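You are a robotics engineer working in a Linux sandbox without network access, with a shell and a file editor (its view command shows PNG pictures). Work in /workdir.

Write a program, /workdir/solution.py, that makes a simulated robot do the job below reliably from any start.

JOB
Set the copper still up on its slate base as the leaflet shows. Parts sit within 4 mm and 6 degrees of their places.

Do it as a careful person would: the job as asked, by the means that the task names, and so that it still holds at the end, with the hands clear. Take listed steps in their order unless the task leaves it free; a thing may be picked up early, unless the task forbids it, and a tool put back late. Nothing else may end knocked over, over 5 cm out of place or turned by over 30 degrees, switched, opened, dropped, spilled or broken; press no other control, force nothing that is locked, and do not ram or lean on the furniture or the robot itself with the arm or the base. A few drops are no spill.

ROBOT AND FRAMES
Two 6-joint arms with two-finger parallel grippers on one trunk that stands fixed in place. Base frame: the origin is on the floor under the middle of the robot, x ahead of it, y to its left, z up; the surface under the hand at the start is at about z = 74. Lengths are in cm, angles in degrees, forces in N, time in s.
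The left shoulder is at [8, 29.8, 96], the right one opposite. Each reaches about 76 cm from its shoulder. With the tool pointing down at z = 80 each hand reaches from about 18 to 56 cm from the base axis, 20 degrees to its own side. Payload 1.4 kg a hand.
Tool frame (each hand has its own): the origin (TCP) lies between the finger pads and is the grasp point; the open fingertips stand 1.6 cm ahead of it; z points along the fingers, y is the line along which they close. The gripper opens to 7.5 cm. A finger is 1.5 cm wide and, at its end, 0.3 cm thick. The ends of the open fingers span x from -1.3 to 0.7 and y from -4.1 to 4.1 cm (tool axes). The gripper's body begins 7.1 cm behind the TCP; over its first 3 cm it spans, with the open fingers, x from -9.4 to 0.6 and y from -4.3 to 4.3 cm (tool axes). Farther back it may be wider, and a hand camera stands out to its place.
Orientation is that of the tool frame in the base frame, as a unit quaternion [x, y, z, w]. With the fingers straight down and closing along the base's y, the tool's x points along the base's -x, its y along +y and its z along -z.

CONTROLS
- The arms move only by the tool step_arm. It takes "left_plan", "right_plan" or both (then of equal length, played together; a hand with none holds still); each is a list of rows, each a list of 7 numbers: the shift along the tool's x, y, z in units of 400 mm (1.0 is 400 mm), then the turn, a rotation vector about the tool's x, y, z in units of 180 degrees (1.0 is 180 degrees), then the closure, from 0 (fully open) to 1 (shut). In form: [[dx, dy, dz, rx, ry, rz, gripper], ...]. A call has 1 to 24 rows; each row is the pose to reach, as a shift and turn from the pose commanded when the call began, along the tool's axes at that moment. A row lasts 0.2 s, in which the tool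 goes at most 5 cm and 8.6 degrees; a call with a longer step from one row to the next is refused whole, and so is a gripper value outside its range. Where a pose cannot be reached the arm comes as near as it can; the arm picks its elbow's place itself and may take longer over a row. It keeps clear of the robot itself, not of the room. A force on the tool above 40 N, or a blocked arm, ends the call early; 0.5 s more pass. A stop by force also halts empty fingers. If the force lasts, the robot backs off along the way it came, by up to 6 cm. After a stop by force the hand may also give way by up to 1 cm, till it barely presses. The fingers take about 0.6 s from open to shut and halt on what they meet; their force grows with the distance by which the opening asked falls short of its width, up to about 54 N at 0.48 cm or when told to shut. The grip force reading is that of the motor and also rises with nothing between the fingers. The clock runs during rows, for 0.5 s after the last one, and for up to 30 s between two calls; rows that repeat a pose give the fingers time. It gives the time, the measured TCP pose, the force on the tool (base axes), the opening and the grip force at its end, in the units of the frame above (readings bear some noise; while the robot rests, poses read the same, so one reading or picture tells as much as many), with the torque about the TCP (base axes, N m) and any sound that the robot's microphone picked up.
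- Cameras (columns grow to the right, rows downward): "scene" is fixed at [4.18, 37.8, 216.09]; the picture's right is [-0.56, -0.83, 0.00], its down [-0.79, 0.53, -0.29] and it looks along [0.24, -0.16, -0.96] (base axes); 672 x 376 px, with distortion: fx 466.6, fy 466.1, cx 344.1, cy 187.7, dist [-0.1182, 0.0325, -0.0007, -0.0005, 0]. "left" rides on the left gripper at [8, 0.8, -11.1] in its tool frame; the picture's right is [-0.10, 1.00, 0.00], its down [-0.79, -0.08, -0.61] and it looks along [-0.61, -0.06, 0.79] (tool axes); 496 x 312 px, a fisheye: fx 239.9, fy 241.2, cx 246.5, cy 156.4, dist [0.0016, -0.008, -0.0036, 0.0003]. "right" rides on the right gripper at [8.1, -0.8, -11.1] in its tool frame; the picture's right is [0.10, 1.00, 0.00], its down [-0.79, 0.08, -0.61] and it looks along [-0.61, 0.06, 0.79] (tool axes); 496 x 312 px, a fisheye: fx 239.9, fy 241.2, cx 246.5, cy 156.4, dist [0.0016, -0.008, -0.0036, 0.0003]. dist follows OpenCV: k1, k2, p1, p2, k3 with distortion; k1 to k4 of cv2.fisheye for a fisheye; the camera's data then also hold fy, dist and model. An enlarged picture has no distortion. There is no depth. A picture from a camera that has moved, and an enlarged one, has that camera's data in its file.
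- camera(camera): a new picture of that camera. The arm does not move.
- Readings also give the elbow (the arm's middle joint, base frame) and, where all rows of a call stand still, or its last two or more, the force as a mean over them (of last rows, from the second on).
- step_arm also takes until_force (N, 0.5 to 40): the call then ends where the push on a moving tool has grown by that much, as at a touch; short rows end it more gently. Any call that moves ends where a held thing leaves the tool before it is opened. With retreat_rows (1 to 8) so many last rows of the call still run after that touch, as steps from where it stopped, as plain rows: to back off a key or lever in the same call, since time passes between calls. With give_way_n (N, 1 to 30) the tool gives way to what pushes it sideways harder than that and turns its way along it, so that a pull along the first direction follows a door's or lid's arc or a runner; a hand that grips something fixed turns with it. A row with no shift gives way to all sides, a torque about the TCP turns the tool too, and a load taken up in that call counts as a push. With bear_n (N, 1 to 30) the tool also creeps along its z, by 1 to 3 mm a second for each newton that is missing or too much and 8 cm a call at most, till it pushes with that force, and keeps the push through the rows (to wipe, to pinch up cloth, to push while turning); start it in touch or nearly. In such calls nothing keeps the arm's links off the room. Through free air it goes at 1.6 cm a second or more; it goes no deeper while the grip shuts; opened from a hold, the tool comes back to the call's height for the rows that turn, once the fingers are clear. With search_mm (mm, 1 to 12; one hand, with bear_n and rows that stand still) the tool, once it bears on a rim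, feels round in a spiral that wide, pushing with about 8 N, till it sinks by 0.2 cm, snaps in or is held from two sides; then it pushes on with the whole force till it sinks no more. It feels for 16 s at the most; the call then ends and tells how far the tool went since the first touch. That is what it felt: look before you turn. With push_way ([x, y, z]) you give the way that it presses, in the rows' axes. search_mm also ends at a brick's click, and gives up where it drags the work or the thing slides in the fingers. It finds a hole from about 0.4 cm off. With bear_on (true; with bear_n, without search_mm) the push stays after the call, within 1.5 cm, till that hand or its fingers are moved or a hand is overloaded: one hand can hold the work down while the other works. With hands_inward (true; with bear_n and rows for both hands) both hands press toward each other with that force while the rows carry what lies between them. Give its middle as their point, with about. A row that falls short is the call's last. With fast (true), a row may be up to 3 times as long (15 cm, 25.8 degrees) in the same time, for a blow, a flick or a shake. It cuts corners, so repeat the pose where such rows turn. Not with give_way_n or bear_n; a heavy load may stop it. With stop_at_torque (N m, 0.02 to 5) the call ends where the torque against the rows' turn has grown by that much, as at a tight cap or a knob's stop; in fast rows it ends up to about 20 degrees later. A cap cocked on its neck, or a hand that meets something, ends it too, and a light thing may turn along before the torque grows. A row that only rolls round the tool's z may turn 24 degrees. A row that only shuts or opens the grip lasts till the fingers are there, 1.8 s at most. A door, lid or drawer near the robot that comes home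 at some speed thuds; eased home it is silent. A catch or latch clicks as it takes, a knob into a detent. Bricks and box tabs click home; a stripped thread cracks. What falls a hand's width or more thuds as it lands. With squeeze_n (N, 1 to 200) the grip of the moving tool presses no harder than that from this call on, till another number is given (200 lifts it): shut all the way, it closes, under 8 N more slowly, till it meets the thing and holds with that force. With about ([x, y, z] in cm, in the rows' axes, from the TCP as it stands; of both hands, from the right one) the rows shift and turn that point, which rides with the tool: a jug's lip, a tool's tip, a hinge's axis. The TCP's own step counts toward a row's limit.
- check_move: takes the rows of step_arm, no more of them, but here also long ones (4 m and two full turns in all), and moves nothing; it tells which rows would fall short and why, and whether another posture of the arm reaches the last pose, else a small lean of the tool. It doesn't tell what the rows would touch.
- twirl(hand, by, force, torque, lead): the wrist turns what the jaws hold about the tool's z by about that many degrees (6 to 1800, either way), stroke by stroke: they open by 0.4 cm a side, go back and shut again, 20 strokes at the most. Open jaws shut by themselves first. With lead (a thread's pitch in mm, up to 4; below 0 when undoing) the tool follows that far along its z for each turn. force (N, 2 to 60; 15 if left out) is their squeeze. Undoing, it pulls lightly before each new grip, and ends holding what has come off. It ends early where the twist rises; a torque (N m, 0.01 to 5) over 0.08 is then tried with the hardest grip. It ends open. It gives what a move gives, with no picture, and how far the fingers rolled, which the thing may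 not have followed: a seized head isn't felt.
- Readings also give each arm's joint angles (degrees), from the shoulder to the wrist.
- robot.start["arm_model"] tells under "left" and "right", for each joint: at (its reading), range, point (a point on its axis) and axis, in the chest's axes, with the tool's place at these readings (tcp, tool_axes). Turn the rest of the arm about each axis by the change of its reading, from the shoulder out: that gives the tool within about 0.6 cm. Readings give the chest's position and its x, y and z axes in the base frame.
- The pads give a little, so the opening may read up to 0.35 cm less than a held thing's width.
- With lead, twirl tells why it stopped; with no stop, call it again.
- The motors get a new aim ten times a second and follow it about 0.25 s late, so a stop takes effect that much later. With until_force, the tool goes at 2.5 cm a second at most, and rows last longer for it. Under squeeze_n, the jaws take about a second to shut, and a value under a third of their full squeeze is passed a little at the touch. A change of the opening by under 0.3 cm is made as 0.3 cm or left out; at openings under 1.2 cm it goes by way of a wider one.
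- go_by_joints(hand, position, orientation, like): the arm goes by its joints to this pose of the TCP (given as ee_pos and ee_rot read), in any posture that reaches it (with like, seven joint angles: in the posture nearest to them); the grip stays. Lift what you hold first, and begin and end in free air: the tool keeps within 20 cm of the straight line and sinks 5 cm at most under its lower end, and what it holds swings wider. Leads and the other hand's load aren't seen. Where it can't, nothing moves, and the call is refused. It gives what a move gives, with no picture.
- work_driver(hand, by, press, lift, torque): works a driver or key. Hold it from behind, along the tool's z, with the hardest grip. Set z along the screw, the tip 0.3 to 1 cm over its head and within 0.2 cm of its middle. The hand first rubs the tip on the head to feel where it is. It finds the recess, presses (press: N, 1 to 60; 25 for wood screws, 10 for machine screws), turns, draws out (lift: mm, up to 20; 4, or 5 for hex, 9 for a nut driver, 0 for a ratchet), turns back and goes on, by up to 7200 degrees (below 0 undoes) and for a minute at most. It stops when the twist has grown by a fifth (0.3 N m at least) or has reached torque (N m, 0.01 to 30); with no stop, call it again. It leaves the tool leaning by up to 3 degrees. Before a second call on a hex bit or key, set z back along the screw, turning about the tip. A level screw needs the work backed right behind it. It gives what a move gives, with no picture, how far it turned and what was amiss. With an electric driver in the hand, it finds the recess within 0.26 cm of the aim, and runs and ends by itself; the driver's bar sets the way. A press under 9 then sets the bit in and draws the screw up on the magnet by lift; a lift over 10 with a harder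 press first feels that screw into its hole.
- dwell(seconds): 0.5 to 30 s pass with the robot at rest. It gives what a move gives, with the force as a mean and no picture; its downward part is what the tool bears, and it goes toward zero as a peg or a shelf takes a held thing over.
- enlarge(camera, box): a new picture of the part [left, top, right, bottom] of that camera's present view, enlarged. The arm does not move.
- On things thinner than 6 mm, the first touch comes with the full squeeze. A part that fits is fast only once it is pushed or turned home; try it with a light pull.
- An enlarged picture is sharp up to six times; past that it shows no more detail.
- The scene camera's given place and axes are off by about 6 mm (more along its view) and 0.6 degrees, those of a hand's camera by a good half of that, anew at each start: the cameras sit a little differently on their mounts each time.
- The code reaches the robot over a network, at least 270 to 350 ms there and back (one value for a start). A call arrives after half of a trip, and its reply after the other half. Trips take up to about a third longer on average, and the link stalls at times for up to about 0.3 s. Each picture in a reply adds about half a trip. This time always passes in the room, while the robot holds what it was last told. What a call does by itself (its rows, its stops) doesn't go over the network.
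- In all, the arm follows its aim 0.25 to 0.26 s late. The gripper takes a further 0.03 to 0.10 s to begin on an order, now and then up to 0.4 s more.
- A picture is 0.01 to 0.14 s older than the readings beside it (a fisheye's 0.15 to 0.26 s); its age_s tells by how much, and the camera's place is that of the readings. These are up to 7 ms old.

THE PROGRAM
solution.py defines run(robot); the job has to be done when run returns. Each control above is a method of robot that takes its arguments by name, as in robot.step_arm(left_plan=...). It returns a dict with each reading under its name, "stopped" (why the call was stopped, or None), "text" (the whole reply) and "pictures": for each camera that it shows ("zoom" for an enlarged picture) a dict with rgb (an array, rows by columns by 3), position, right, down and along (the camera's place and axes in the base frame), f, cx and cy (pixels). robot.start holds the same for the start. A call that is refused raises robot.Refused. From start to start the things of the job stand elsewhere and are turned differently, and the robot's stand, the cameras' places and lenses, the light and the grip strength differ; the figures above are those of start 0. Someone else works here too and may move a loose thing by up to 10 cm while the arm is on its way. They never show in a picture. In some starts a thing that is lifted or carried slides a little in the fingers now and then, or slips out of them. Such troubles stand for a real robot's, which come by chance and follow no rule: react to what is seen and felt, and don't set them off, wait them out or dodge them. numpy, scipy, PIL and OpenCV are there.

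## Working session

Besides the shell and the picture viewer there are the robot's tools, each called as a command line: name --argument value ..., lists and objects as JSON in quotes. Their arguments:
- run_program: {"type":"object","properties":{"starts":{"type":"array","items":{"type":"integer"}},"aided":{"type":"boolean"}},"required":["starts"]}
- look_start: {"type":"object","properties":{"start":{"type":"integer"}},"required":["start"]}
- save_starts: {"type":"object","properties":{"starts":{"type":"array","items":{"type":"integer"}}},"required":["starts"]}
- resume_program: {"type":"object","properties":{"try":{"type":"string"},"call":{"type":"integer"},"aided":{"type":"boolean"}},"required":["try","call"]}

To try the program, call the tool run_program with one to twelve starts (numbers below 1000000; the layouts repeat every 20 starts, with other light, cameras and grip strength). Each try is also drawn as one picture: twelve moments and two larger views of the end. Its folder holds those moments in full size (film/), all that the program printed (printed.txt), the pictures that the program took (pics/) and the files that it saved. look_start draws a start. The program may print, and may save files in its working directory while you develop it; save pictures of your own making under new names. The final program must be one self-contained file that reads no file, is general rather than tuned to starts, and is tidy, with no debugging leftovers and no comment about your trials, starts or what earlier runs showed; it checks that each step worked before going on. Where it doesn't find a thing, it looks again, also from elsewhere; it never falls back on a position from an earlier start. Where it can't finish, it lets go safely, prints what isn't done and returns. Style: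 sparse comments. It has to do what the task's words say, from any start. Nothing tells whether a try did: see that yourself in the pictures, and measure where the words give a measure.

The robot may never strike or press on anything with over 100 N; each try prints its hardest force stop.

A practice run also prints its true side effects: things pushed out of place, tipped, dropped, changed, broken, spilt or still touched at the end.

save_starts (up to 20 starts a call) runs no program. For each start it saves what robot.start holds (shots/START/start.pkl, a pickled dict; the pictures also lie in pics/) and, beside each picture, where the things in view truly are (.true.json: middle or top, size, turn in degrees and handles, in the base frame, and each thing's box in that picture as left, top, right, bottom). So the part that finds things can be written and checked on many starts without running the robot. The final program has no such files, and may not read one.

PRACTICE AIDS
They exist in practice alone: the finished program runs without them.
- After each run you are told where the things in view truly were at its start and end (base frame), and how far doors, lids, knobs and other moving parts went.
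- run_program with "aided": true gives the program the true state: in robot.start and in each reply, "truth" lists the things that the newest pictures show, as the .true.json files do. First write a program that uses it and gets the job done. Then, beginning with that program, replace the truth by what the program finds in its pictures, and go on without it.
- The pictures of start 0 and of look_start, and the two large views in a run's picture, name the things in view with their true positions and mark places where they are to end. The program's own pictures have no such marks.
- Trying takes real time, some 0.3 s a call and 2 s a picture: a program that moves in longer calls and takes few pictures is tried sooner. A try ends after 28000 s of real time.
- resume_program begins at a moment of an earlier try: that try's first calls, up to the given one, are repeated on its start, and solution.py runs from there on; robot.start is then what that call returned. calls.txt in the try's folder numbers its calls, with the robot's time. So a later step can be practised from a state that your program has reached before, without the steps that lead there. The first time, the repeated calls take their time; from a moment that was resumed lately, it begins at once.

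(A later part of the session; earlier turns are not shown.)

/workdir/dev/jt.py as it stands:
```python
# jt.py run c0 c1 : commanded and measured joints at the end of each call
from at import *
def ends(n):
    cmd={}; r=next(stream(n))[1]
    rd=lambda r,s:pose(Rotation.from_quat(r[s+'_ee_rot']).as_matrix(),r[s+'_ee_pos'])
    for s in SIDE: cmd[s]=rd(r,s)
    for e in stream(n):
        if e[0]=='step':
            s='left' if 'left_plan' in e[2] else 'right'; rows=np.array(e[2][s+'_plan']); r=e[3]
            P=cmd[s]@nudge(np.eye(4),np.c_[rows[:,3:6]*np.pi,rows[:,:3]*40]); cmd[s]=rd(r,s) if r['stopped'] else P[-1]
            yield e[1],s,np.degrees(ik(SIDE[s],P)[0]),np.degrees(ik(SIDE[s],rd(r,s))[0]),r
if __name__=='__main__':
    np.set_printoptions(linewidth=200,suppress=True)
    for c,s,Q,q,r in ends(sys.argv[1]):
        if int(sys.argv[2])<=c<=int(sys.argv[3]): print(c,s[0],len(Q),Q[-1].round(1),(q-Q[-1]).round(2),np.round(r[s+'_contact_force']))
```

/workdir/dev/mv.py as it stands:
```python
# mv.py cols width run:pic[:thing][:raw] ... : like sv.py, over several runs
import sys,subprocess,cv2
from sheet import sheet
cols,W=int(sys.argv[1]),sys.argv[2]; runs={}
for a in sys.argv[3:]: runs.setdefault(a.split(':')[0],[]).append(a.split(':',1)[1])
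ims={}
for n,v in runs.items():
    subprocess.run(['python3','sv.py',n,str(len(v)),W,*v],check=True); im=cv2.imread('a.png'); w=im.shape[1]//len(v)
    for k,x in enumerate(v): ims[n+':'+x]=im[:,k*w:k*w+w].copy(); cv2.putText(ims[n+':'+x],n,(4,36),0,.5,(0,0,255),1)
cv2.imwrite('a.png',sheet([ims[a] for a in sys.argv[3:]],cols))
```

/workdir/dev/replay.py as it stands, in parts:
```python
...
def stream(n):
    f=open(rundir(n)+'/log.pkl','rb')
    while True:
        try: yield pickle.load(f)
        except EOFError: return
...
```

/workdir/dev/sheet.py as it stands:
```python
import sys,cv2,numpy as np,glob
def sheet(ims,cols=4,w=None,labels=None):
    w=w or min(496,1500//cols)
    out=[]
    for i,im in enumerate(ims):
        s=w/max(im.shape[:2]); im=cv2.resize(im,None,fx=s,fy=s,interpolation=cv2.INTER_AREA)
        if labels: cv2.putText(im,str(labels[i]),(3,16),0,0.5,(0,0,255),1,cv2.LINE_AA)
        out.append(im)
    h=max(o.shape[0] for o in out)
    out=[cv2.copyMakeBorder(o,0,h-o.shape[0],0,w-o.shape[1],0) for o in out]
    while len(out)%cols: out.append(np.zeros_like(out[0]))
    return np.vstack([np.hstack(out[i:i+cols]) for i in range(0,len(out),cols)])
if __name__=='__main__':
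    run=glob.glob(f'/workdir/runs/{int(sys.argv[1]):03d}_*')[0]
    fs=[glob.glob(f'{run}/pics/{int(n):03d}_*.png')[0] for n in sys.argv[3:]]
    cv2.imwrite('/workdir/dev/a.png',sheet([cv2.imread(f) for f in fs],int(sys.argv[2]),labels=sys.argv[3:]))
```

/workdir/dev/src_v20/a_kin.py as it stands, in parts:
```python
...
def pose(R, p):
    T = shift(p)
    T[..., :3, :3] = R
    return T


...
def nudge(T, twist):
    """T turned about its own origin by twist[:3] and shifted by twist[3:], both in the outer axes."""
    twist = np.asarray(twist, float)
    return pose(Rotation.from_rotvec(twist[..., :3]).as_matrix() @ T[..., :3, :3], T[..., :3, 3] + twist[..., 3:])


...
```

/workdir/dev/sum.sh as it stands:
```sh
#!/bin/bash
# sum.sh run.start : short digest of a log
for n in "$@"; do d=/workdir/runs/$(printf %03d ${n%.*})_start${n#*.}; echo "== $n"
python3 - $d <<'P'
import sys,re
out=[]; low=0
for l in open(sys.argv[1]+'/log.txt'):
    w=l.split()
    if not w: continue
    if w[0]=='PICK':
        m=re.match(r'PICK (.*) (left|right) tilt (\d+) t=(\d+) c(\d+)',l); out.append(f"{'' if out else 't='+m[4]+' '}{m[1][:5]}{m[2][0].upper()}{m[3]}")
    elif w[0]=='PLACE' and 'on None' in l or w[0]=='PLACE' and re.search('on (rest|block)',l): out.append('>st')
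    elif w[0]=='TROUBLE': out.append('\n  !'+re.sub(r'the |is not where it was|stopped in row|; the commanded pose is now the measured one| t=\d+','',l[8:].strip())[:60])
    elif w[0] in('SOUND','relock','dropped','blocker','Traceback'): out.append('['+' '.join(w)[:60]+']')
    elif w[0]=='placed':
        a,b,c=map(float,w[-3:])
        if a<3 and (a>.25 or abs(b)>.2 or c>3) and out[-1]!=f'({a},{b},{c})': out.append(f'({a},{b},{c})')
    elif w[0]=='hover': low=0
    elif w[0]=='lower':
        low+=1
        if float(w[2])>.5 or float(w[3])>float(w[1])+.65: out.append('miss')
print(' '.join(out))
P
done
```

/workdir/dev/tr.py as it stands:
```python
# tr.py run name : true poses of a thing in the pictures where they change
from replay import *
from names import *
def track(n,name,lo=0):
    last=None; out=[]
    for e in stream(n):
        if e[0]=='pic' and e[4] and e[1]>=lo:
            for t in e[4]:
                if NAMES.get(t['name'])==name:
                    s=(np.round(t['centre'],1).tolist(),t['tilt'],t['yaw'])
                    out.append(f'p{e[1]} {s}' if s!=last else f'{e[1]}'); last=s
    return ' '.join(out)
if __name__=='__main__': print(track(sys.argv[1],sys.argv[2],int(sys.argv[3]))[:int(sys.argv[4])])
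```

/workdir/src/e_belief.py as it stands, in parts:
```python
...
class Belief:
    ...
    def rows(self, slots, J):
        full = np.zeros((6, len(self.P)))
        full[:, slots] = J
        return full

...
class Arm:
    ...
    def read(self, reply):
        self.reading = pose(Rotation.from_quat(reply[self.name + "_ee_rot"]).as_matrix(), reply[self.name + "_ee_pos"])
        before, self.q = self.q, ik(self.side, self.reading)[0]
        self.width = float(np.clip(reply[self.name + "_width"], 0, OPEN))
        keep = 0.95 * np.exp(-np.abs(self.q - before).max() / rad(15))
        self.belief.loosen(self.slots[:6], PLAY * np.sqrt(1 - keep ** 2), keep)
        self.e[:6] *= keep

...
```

```bash
cd /workdir/dev; sed -n 1,112p ../runs/021_start86/log.txt | cut -c1-150
```

```text
TODO pipe funnel
     gauge left 0.91
     gauge right 0.95
     sighted base 2 0.88 0.00 1.00 0 65.25 -15.72 76.11
   p3 c6 base:71
     sighted burner 0 1.00 0.00 1.00 0 62.37 3.90 75.66
     sighted pot 1 0.93 0.48 1.00 0 64.51 22.64 76.70
     sighted column 0 0.87 0.81 1.00 0 51.39 26.96 76.50
     sighted basket 1 0.79 0.00 1.00 0 55.45 11.14 75.49
     sighted rest 0 0.76 0.00 0.50 0 34.51 -7.26 76.53
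     sighted funnel 67 0.64 0.00 1.00 0 69.05 20.53 73.70
     sighted thermometer 52 0.58 0.00 1.00 0 83.20 17.28 74.18
   p3 c6
   p4 c8 pot:61 basket:58 burner:69 base:69
     sighted low tripod 0 0.90 0.00 1.00 0 58.78 40.36 76.89
     sighted column 0 0.80 0.66 1.00 0 50.94 27.57 76.90
   p4 c8
   p5 c10 column:50
     sighted dome 1 0.98 0.00 1.00 0 33.44 26.84 76.41
     sighted steam plate 0 0.91 0.46 1.00 0 46.05 42.81 75.50
   p5 c10
   p6 c12 steam :72 low tr:62 column:62
   p6 c12
   p7 c14 rest:38 base:97
     sighted pipe 0 1.10 0.00 0.80 0 35.26 -8.23 77.99
     sighted block 1 1.10 0.00 1.00 0 38.07 -35.62 75.21
     sighted thermometer 39 0.76 0.62 1.00 0 42.24 -10.14 75.15
     sighted coil 0 0.71 0.59 0.87 0 43.63 -42.31 79.03
   p7 c14
   p8 c18 base:78 burner:66 basket:69 block:96 base:79
     sighted bucket 1 0.97 0.75 1.00 0 54.77 -31.89 77.19
     sighted thermometer 0 0.90 0.68 1.00 0 42.65 -9.39 75.26
     sighted low tripod 0 0.57 0.00 0.70 0 64.13 -41.67 76.62
     sighted leaflet 0 0.53 0.00 0.49 0 83.66 25.50 87.27
   p8 c18
   p9 c20 block:82 bucket:65
     sighted funnel 0 0.96 0.81 1.00 0 37.93 -49.34 75.59
     sighted coil 0 0.90 0.00 1.00 0 43.38 -41.86 78.86
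     sighted tall tripod 0 0.86 0.00 1.00 0 63.75 -42.22 78.89
     sighted bottle 0 0.85 0.00 0.81 0 31.11 -48.15 76.53
   p9 c20
   p10 c22 tall t:63 bucket:63 burner:73 base:77
     sighted leaflet 0 0.57 0.00 0.87 0 83.91 28.00 87.28
     sighted steam plate 0 0.51 0.00 1.00 0 81.36 25.02 75.31
   p10 c22
   p11 c24 rest:29 thermo:77
     sighted pipe 0 0.99 0.00 0.79 1 35.10 -8.22 78.21
   p11 c24
   p12 c26 block:88 funnel:61 coil:64
     sighted bottle 1 0.95 0.00 1.00 1 30.89 -48.16 76.87
   p12 c26
   p13 c30 pot:76
   p13 c30
   p14 c32
   p14 c32
   p15 c34 steam :78 low tr:62 column:60
   p15 c34
   p16 c36 steam :80
   p16 c36
   p17 c38 dome:67 rest:58 column:53 basket:58 pot:57
   p17 c38
   p18 c40 steam :74 low tr:66 column:69
   p18 c40
   p19 c42 steam :68 dome:86
   p19 c42
   p20 c45 bottle:61 block:86 funnel:71 coil:60 bucket:70
   p20 c45
   p21 c47 block:79 rest:58 thermo:72 coil:49 bucket:75
   p21 c47
   p22 c49 coil:56 funnel:63 block:81 tall t:65 bottle:65 bucket:69
   p22 c49
   p23 c51 block:81 rest:55 thermo:55 coil:63 bucket:66 bottle:64 funnel:68 base:88
   p23 c51
   p24 c53 bottle:67 block:67 funnel:71 coil:56
   p24 c53
   p25 c55 thermo:55 rest:50 block:76 bucket:67 burner:76 base:77
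     sighted pipe 0 1.14 0.00 0.80 0 35.39 -8.08 77.98
     sighted thermometer 0 0.72 0.00 0.99 0 57.81 -11.50 77.14
   p25 c55
   p26 c57 rest:48 thermo:79
     sighted pipe 0 1.04 0.00 0.79 1 35.29 -8.08 78.08
   p26 c57
   p27 c59 tall t:70 bucket:72
   p27 c59
   p28 c62 column:55 low tr:64 pot:59 steam :78 basket:55 dome:72
   p28 c62
   p29 c64 dome:66 column:57 rest:51
     sighted pipe 0 0.64 0.00 1.00 0 28.27 8.72 78.00
   p29 c64
   p30 c66 rest:48
   p30 c66
   p31 c69 steam :74 low tr:60
     sighted pipe 20~ 0.66 0.00 1.00 0 37.56 53.57 79.47
   p31 c69
   p32 c71
   p32 c71
   p33 c73 low tr:67 pot:68
     sighted pipe 38~ 0.68 0.00 0.87 0 60.86 50.38 81.79
   p33 c73
   p34 c75 low tr:65
     sighted pipe 36~ 0.68 0.00 0.94 1 55.97 52.11 78.47
   p34 c75
     slack 24.14
     plan burner 3.85
PICK burner right tilt 55 t=230 c75 cpu 72
   p35 c80 burner:69 pot:71
   p36 c82 burner:64
     appr 0.23 0.01 0.44
   p37 c84 burner:63
     appr 0.18 0.04 0.39
   p38 c86 burner:66
     appr 0.17 -0.01 0.21
```

```bash
cd /workdir/dev; cp -r ../src src_v21; cat sup.py; cat > dv.py <<'E'
# dv.py runs : TCP deviation (command vs measured) at calls followed by a picture
from at import *
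import glob,re
def devs(n):
    cmd={}; r=next(stream(n))[1]; last=None
    rd=lambda r,s:pose(Rotation.from_quat(r[s+'_ee_rot']).as_matrix(),r[s+'_ee_pos'])
    for s in SIDE: cmd[s]=rd(r,s)
    for e in stream(n):
        if e[0]=='step':
            s='left' if 'left_plan' in e[2] else 'right'; rows=np.array(e[2][s+'_plan']); r=e[3]
            P=cmd[s]@nudge(np.eye(4),np.c_[rows[:,3:6]*np.pi,rows[:,:3]*40]); cmd[s]=rd(r,s) if r['stopped'] else P[-1]
            last=(e[1],norm(cmd[s][:3,3]-rd(r,s)[:3,3]),rows[-1,6]==1,len(rows))
        if e[0]=='pic' and last: yield last; last=None
al=[]
for n in sys.argv[1:]:
    d=np.array(list(devs(n))); al.append(d); print(n,[(int(c),round(x,1),int(h)) for c,x,h,_ in d if x>2.2][:25])
al=np.vstack(al)
for h in (0,1): print(h,np.percentile(al[al[:,2]==h,1],[50,90,99,99.7]).round(2))
E
python3 dv.py $(ls ../runs | grep -E "^0(18|21)" | sed -E 's/^0*([0-9]+)_start/\1./')
```

```text
import glob,re,sys,collections,numpy as np
S=collections.defaultdict(list)
for f in sorted(glob.glob('/workdir/runs/0*_start*/log.txt')):
    n=re.sub(r'.*/0*(\d+)_start(\d+).*',r'\1.\2',f)
    if float(n)<17: continue
    cur=None
    for l in open(f):
        m=re.match(r'PLACE (.*) (left|right) on (.*) t=',l)
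        if m: cur=[m[1],m[3][:6],n,[]]; S[m[1]+' on '+m[3]].append(cur) if m[3]!='None' else 0
        elif l.startswith(('PICK','TROUBLE')) or 'placed' in l: cur=None
        elif cur and l.startswith('   p'):
            m=re.search(' '+cur[1]+r':(\d+)',l)
            if m: cur[3].append(int(m[1]))
for k,v in S.items():
    v=[c for c in v if c[3]]
    if v: print(k,len(v),'med',int(np.median([x for c in v for x in c[3]])),'lowest',[(c[2],min(c[3]),c[3][0]) for c in sorted(v,key=lambda c:min(c[3]))[:5]])
18.44 [(289, np.float64(2.5), 1), (291, np.float64(2.6), 1), (293, np.float64(2.6), 1), (295, np.float64(2.7), 1), (297, np.float64(2.8), 1), (299, np.float64(2.7), 1), (301, np.float64(3.0), 1), (303, np.float64(2.9), 1), (305, np.float64(3.0), 1), (307, np.float64(2.8), 1), (309, np.float64(2.5), 1), (311, np.float64(2.6), 1)]
18.45 []
18.54 [(222, np.float64(2.4), 1), (224, np.float64(2.5), 1), (226, np.float64(2.7), 1), (228, np.float64(2.8), 1), (230, np.float64(2.3), 1), (232, np.float64(2.4), 1), (234, np.float64(2.5), 1), (236, np.float64(2.5), 1), (238, np.float64(2.4), 1), (240, np.float64(2.6), 1)]
18.56 [(557, np.float64(7.2), 0)]
18.57 []
18.59 [(254, np.float64(2.3), 1)]
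18.60 []
18.71 []
21.80 []
21.81 [(275, np.float64(2.3), 1), (277, np.float64(2.8), 1), (279, np.float64(3.0), 1), (281, np.float64(3.6), 1), (283, np.float64(3.7), 1), (285, np.float64(5.0), 1), (290, np.float64(4.1), 1), (293, np.float64(4.2), 1), (296, np.float64(4.5), 1), (299, np.float64(4.7), 1), (302, np.float64(5.0), 1), (305, np.float64(6.1), 1), (309, np.float64(5.0), 1), (312, np.float64(5.2), 1), (315, np.float64(5.4), 1), (318, np.float64(5.5), 1), (321, np.float64(5.6), 1), (324, np.float64(6.9), 1), (328, np.float64(5.7), 1), (331, np.float64(5.8), 1), (334, np.float64(6.0), 1), (337, np.float64(6.2), 1), (340, np.float64(6.3), 1), (343, np.float64(7.6), 1)]
21.82 []
21.83 []
21.84 []
21.85 [(600, np.float64(2.5), 0), (654, np.float64(2.4), 0), (656, np.float64(2.4), 0)]
21.86 [(379, np.float64(4.4), 0), (381, np.float64(6.1), 0), (383, np.float64(6.8), 0), (385, np.float64(7.3), 0), (420, np.float64(2.5), 1), (427, np.float64(2.4), 1), (429, np.float64(2.7), 1), (431, np.float64(2.9), 1), (433, np.float64(3.1), 1), (435, np.float64(2.7), 1), (437, np.float64(2.8), 1), (439, np.float64(2.7), 1)]
21.87 []
21.88 [(37, np.float64(2.7), 1), (39, np.float64(3.1), 1), (266, np.float64(2.4), 1), (275, np.float64(2.3), 1), (277, np.float64(2.3), 1), (279, np.float64(2.4), 1), (281, np.float64(2.3), 1), (283, np.float64(2.2), 1), (314, np.float64(2.3), 1), (387, np.float64(2.4), 1)]
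21.90 []
0 [0.33 0.68 1.7  2.41]
1 [0.7  1.53 3.05 5.73]
```

```bash
cd /workdir/dev; rm -f a.png; python3 mv.py 3 420 21.86:31:raw 21.86:33:raw 21.86:34:pipe; python3 - <<'E'
import glob,re,collections
# low scores of loose things outside picks, per run
for d in sorted(glob.glob('/workdir/runs/018_*')+glob.glob('/workdir/runs/017_*')):
    c=collections.Counter(); tot=0
    for l in open(d+'/log.txt'):
        if re.match(r'   p\d+ c\d+',l):
            for name,s in re.findall(r' ([a-z ]{3,6}):(\d+)',l.split(' ',5)[-1].join([' ',''])):
                tot+=1
                if int(s)<15: c[name.strip()]+=1
    print(d[-12:],tot,dict(c))
E
```

```text
/017_start40 589 {'steam': 1}
/017_start46 695 {}
/017_start48 622 {}
/017_start51 416 {}
/017_start52 614 {}
/017_start55 669 {'steam': 2, 'coil': 3, 'base': 1, 'pipe': 2}
/018_start44 741 {'thermo': 2, 'rest': 4}
/018_start45 727 {'low tr': 1, 'column': 10, 'steam': 8, 'pot': 9, 'basket': 1}
/018_start54 533 {'steam': 7, 'pot': 1, 'bucket': 1}
/018_start56 858 {'coil': 1, 'bucket': 1}
/018_start57 702 {'bottle': 2}
/018_start59 2215 {'coil': 193, 'pipe': 1}
/018_start60 604 {}
/018_start71 735 {}
```

View /workdir/dev/a.png

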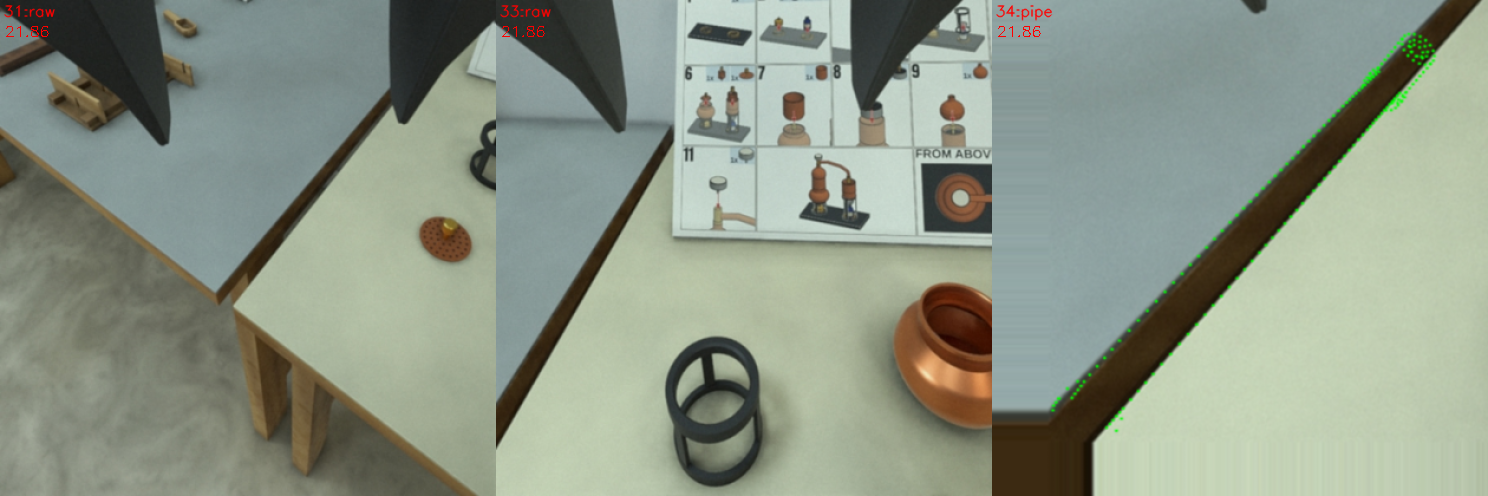

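```bash
cd /workdir/dev; grep -n "column:[0-9] \|column:1[0-4]\|column:[0-9]$" ../runs/018_start45/log.txt | head -12 | cut -c1-150; grep -n "steam :[0-9] \|steam :1[0-4]\|steam :[0-9]$" ../runs/018_start54/log.txt | head -8| cut -c1-150;  grep -n "coil" ../runs/018_start59/log.txt | head -20| cut -c1-150; ./sum.sh 18.45 18.54 18.59
```

```text
413:   p187 c469 pipe:67 coil:55 bucket:75 tall t:81 dome:61 column:13 steam :12 pot:6 low tr:49
415:   p189 c472 pipe:67 coil:55 bucket:79 dome:64 column:8 steam :7 pot:7
418:   p191 c475 pipe:69 coil:55 bucket:78 dome:60 column:8 steam :8 pot:6
421:   p193 c478 pipe:69 coil:53 bucket:78 dome:60 column:9 steam :7 pot:6
424:   p195 c481 pipe:68 coil:54 bucket:78 dome:61 column:8 steam :7 pot:7
427:   p197 c484 pipe:67 coil:54 bucket:77 dome:63 column:7 steam :8 pot:5
430:   p199 c487 pipe:73 dome:45 bucket:91 coil:71 column:8 pot:22
433:   p201 c490 pipe:75 dome:47 bucket:92 coil:66 column:8 pot:13
436:   p203 c493 pipe:72 dome:51 bucket:89 coil:55 column:9 steam :7 pot:10
439:   p205 c498 pipe:74 coil:51 bucket:77 dome:56 column:5 steam :7 pot:51 low tr:29
263:   p113 c286 steam :8 column:91
264:   p114 c287 steam :8 column:92
292:   p127 c325 steam :7
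293:   p128 c326 steam :7
295:   p129 c328 steam :13 rest:79
296:   p130 c330 steam :12 rest:90
297:   p131 c332 steam :9 rest:88
49:     sighted coil 0 0.85 0.00 0.61 0 42.43 -46.81 78.79
53:     sighted coil 0 0.93 0.00 1.00 1 42.46 -46.78 78.92
58:   p17 c35 block:80 coil:59
60:   p18 c37 block:76 thermo:57 bottle:68 pipe:82 tall t:61 funnel:61 coil:62 base:80
286:     plan coil 2.04
287:PICK coil right tilt 60 t=660 c308 cpu 61
288:   p123 c312 coil:66
289:   p124 c314 coil:62
290:   p125 c316 coil:66
292:   p126 c318 coil:66
294:   p127 c320 coil:67
297:   p128 c324 coil:64
298:PLACE coil right on bucket t=694 c324
299:   p129 c327 coil:70 bucket:72
300:   p130 c329 coil:69 bucket:83
302:   p131 c331 coil:71 bucket:89
304:   p132 c333 coil:71 bucket:87
306:   p133 c335 coil:72 bucket:88
308:   p134 c337 coil:69 bucket:79
310:   p135 c339 coil:70 bucket:77
== 18.45
t=71 burneL40 bottlR50 funneR50 low tL45 tall R55 potL45 buckeR55 steamL50 coilR60 columL50 baskeL55 domeL55 pipeL53 thermL55
== 18.54
t=72 burneL55 bottlR65 funneR55 low tL65 tall L55 potL65 buckeR60 steamL35 
  !steam plate  c287 steamL35 >st [SOUND heard: thud] 
  !steam plate  c326
== 18.59
t=119 burneL35 bottlR40 funneR45 low tL35 tall R50 potL35 buckeR60 steamL40 coilR60 columL45 baskeL45 domeL50 pipeL61 miss miss miss miss 
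  !pipe would not go in c528 miss miss miss miss 
  !pipe would not go in c582 miss miss miss miss 
  !pipe would not go in c634 miss miss miss miss 
  !pipe would not go in c679 miss miss miss miss 
  !pipe would not go in c724 miss miss miss miss 
  !pipe would not go in c775 miss miss miss miss 
  !pipe would not go in c816 miss miss miss miss 
  !pipe would not go in c869 miss miss miss miss 
  !pipe would not go in c910 >st
```

```bash
cd /workdir/dev; cat > mvd.py <<'E'
from at import *
for n in sys.argv[1:]:
    first={}; out=[]; picked=set(); cur=None
    L=open(glob.glob(f"/workdir/runs/{int(n.split('.')[0]):03d}_start{n.split('.')[1]}/log.txt")[0]).read() if 0 else None
    import re
    txt=open(f"/workdir/runs/{int(n.split('.')[0]):03d}_start{n.split('.')[1]}/log.txt").read()
    pk={}
    p=0
    for l in txt.split('\n'):
        m=re.match(r'   p(\d+) ',l)
        if m: p=int(m[1])
        if l.startswith('PICK'): cur=re.match(r'PICK (.*) (left|right)',l)[1]
        if 'closed' in l and float(l.split()[1])>.3: pk.setdefault(cur,p)
    try:
      for e in stream(n):
        if e[0]=='pic':
            for t in e[4] or []:
                m=NAMES.get(t['name']); 
                if not m or 'centre' not in t: continue
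                c=np.array(t['centre'])
                if m not in first: first[m]=c
                elif e[1]<=pk.get(m,9999) and norm(c-first[m])>1: out.append(f'{m}@p{e[1]}:{norm(c-first[m]):.0f}'); first[m]=c
    except Exception as x: out.append(repr(x)[:30])
    if out: print(n,out[:6])
E
python3 mvd.py $(ls ../runs | grep -E "^0(1[2-9]|2[01])" | sed -E 's/^0*([0-9]+)_start/\1./')
```

```text
Traceback (most recent call last):
  File "/workdir/dev/mvd.py", line 6, in <module>
    txt=open(f"/workdir/runs/{int(n.split('.')[0]):03d}_start{n.split('.')[1]}/log.txt").read()
        ~~~~^^^^^^^^^^^^^^^^^^^^^^^^^^^^^^^^^^^^^^^^^^^^^^^^^^^^^^^^^^^^^^^^^^^^^^^^^^^^
FileNotFoundError: [Errno 2] No such file or directory: '/workdir/runs/012_start0/log.txt'
```

```bash
cd /workdir/dev; python3 mvd.py $(ls ../runs/*/log.txt | sed -E 's#../runs/0*([0-9]+)_start([0-9]+)/log.txt#\1.\2#') 2>&1 | cut -c1-200
```

```text
14.2 ['pot@p102:9']
14.9 ['low tripod@p66:8']
16.33 ['steam plate@p124:6']
16.36 ['funnel@p42:8']
17.55 ['steam plate@p135:7', 'rest@p208:1']
18.44 ['thermometer@p221:1']
18.54 ['steam plate@p113:5']
18.57 ['bottle@p33:7']
19.62 ['thermometer@p117:9']
19.63 ['tall tripod@p10:7']
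19.73 ['burner@p13:9']
20.61 ['thermometer@p115:8']
20.62 ['bottle@p29:7']
20.64 ['funnel@p43:10']
20.70 ['funnel@p40:8']
20.79 ['pot@p23:7']
21.85 ['burner@p24:6', 'column@p257:1', 'column@p266:2']
21.86 ['low tripod@p83:6', 'pipe@p150:2', 'rest@p150:2', 'pipe@p151:2', 'rest@p151:2', 'pipe@p154:3']
21.87 ['funnel@p38:3']
21.88 ['low tripod@p59:5']
```

```bash
cd /workdir/dev; cat sub.py; grep -rn "out of reach" ../runs/021_start85/*.txt | head -3; python3 - <<'E'
from at import *
r=next(stream('21.85'))[1]
for j in r['arm_model']['left']['joints'] if 'joints' in r['arm_model']['left'] else r['arm_model']['left'].items(): print(j)
print(r['left_joint angles'], np.degrees(ik(1.0,pose(Rotation.from_quat(r['left_ee_rot']).as_matrix(),r['left_ee_pos']))[0]))
E
python3 jt.py 21.85 338 343; cat /workdir/solution.py | head -60
```

```text
def sub(p,*pairs):
    p='/workdir/src/'+p; s=open(p).read()
    for a,b in pairs:
        assert s.count(a)==1,(p,a,s.count(a))
        s=s.replace(a,b)
    open(p,'w').write(s)
('at', [-40.9, 3.79, 0.0, 100.38, 75.4, 90.6, -40.62])
('range', [[-148.0, 173.0], [-88.0, 118.0], [0.0, 0.0], [2.0, 175.0], [-88.0, 88.0], [2.0, 178.0], [-118.0, 118.0]])
('point', [[6.0, 30.0, -4.09], [7.51, 31.31, 0.0], [7.51, 31.31, 0.0], [8.83, 32.45, 26.34], [27.9, 48.96, 26.16], [30.92, 51.59, 18.79], [27.93, 49.05, 15.23]])
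('axis', [[0.0, 0.0, -1.0], [-0.6547, 0.7559, 0.0], [0.0, 0.0, 0.0], [-0.6547, 0.7559, 0.0], [-0.6547, 0.7559, 0.0], [0.7558, 0.6547, 0.0075], [0.0012, -0.0128, 0.9999]])
('slides', [False, False, False, False, False, False, False])
('tcp', [23.52, 49.19, 2.14])
('tool_axes', [[-1.0, -0.005, 0.0011], [-0.005, 0.9999, 0.0128], [-0.0012, 0.0128, -0.9999]])
[-40.9, 3.8, 0.0, 100.4, 75.4, 90.6, -40.6] [ 40.93   3.85 100.32  75.47   0.6  -40.59]
339 l 11 [-14.9  52.   60.7  22.6   3.5   4.9] [ 0.01  0.83  0.59  1.73 -0.3  -0.17] [-5.  1. -2.]
341 l 2 [-14.9  52.   60.7  22.6   3.5   4.9] [-0.09  0.62  1.05  1.49 -0.23 -0.09] [-0. -0. -1.]
342 l 2 [-14.9  52.   60.7  22.6   3.5   4.9] [-0.09  0.72  0.81  1.74 -0.26 -0.08] [-0. -1. -0.]
343 l 14 [-15.   50.7  54.3  30.5   3.4   4.8] [  0.14   4.42 -11.67   9.55  -0.46  -0.2 ] [ 0. -1.  2.]

calls={341: {'left_plan': [[0.0, 0.0, 0.0, 6.186924929311251e-19, 5.148957148427169e-17, -1.0044981849342689e-17, 0.16000000000000003], [0.0, 0.0, 0.0, 6.186924929311251e-19, 5.148957148427169e-17, -1.0044981849342689e-17, 0.16000000000000003]], 'squeeze_n': 25.0}, 342: {'left_plan': [[0.0, -8.881784197001253e-17, 6.217248937900876e-16, 9.928910079827437e-18, -6.032444559944813e-17, -1.1769507996243638e-17, 0.0], [0.0, -8.881784197001253e-17, 6.217248937900876e-16, 9.928910079827437e-18, -6.032444559944813e-17, -1.1769507996243638e-17, 0.0]], 'squeeze_n': 25.0}, 343: {'left_plan': [[-0.03309367223499393, 0.01364616990843306, -0.028765458848985313, -0.005286654340230281, -0.004295270374225592, -0.005610580455870494, 0.0], [-0.02665688500153891, -0.015994014474776108, -0.02684876568337984, 0.006321355943936989, -0.004940133037351388, 0.005374225006306886, 0.0], [-0.04826086835444201, 0.013008893105378404, -0.046704519625010564, -0.005161086128961106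, -0.0038354968976395706, -0.005370875056018726, 0.0], [-0.04220639316822776, -0.016670763872718642, -0.04432398843202821, 0.006450207794812058, -0.0044847919594970245, 0.00561049931519774, 0.0], [-0.06342021932499158, 0.012373081926431339, -0.06464977171806563, -0.005035304215209764, -0.0033779943328588304, -0.0051313208523047415, 0.0], [-0.0577779089192326, -0.017349083502467978, -0.06180243476163527, 0.006579264612600877, -0.004031858212158844, 0.005846627618044744, 0.0], [-0.07857077576795071, 0.011738870352295816, -0.08260207919014162, -0.004909284735978164, -0.0029230454356518644, -0.004891935385806756, 0.0], [-0.07337337682426899, -0.01802907763923134, -0.07928532680828324, 0.006708549902364796, -0.003581636253960055, 0.006082593584705487, 0.0], [-0.08614237213829198, 0.01142241789530427, -0.09158122254439398, -0.004846177412286412, -0.0026966293083896943, -0.004772312175241469, 0.0], [-0.07468152984292757, -0.01508627564395466, -0.08047310472469445, 0.005553608774299003, -0.0034840787240863536, 0.004995714418301276, 0.0], [-0.08364435098801444, 0.00552860118370555, -0.08904791393947793, -0.0025342802960451466, -0.0028575357461608094, -0.0026039096968174954, 0.0], [-0.0772770821017911, -0.009198860721742984, -0.08287661015384762, 0.0032433746013827416, -0.0032950038859629878, 0.0028228405440300004, 0.0], [-0.08111834918150578, -0.0003637378450046747, -0.08655158249267361, -0.00022286180625173316, -0.0030264871046731413, -0.00043417070073726015, 0.0], [-0.06253177552348, -0.0027616755559447094, -0.06989199644052188, 0.0005113093333041172, 0.0018251258001790983, 0.0009509571265883809, 0.0]], 'squeeze_n': 25.0}}
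pos=[65.40457678507698, 14.75110175245856, 91.91240657809237]; rot=[0.07089551199170645, 0.9228004525772808, -0.03779220061845, 0.3768088383716793]
def show(r):
    print([l for l in r["text"].split("\n") if not l.startswith(("right","chest","left_torque","left_elbow","left_grasp","left_width"))])
def run(robot):
    for k,c in calls.items():
        r=robot.step_arm(**c); show(r)
    print("want",[round(x,2) for x in pos],[round(x,3) for x in rot])
    r=robot.go_by_joints(hand="left",position=pos,orientation=rot,like=r["left_joint angles"]); show(r); print(list(r))
    r=robot.step_arm(left_plan=[[0,0,-.05,0,0,0,0],[0,0,0,0,0,0,0]]); show(r)
```

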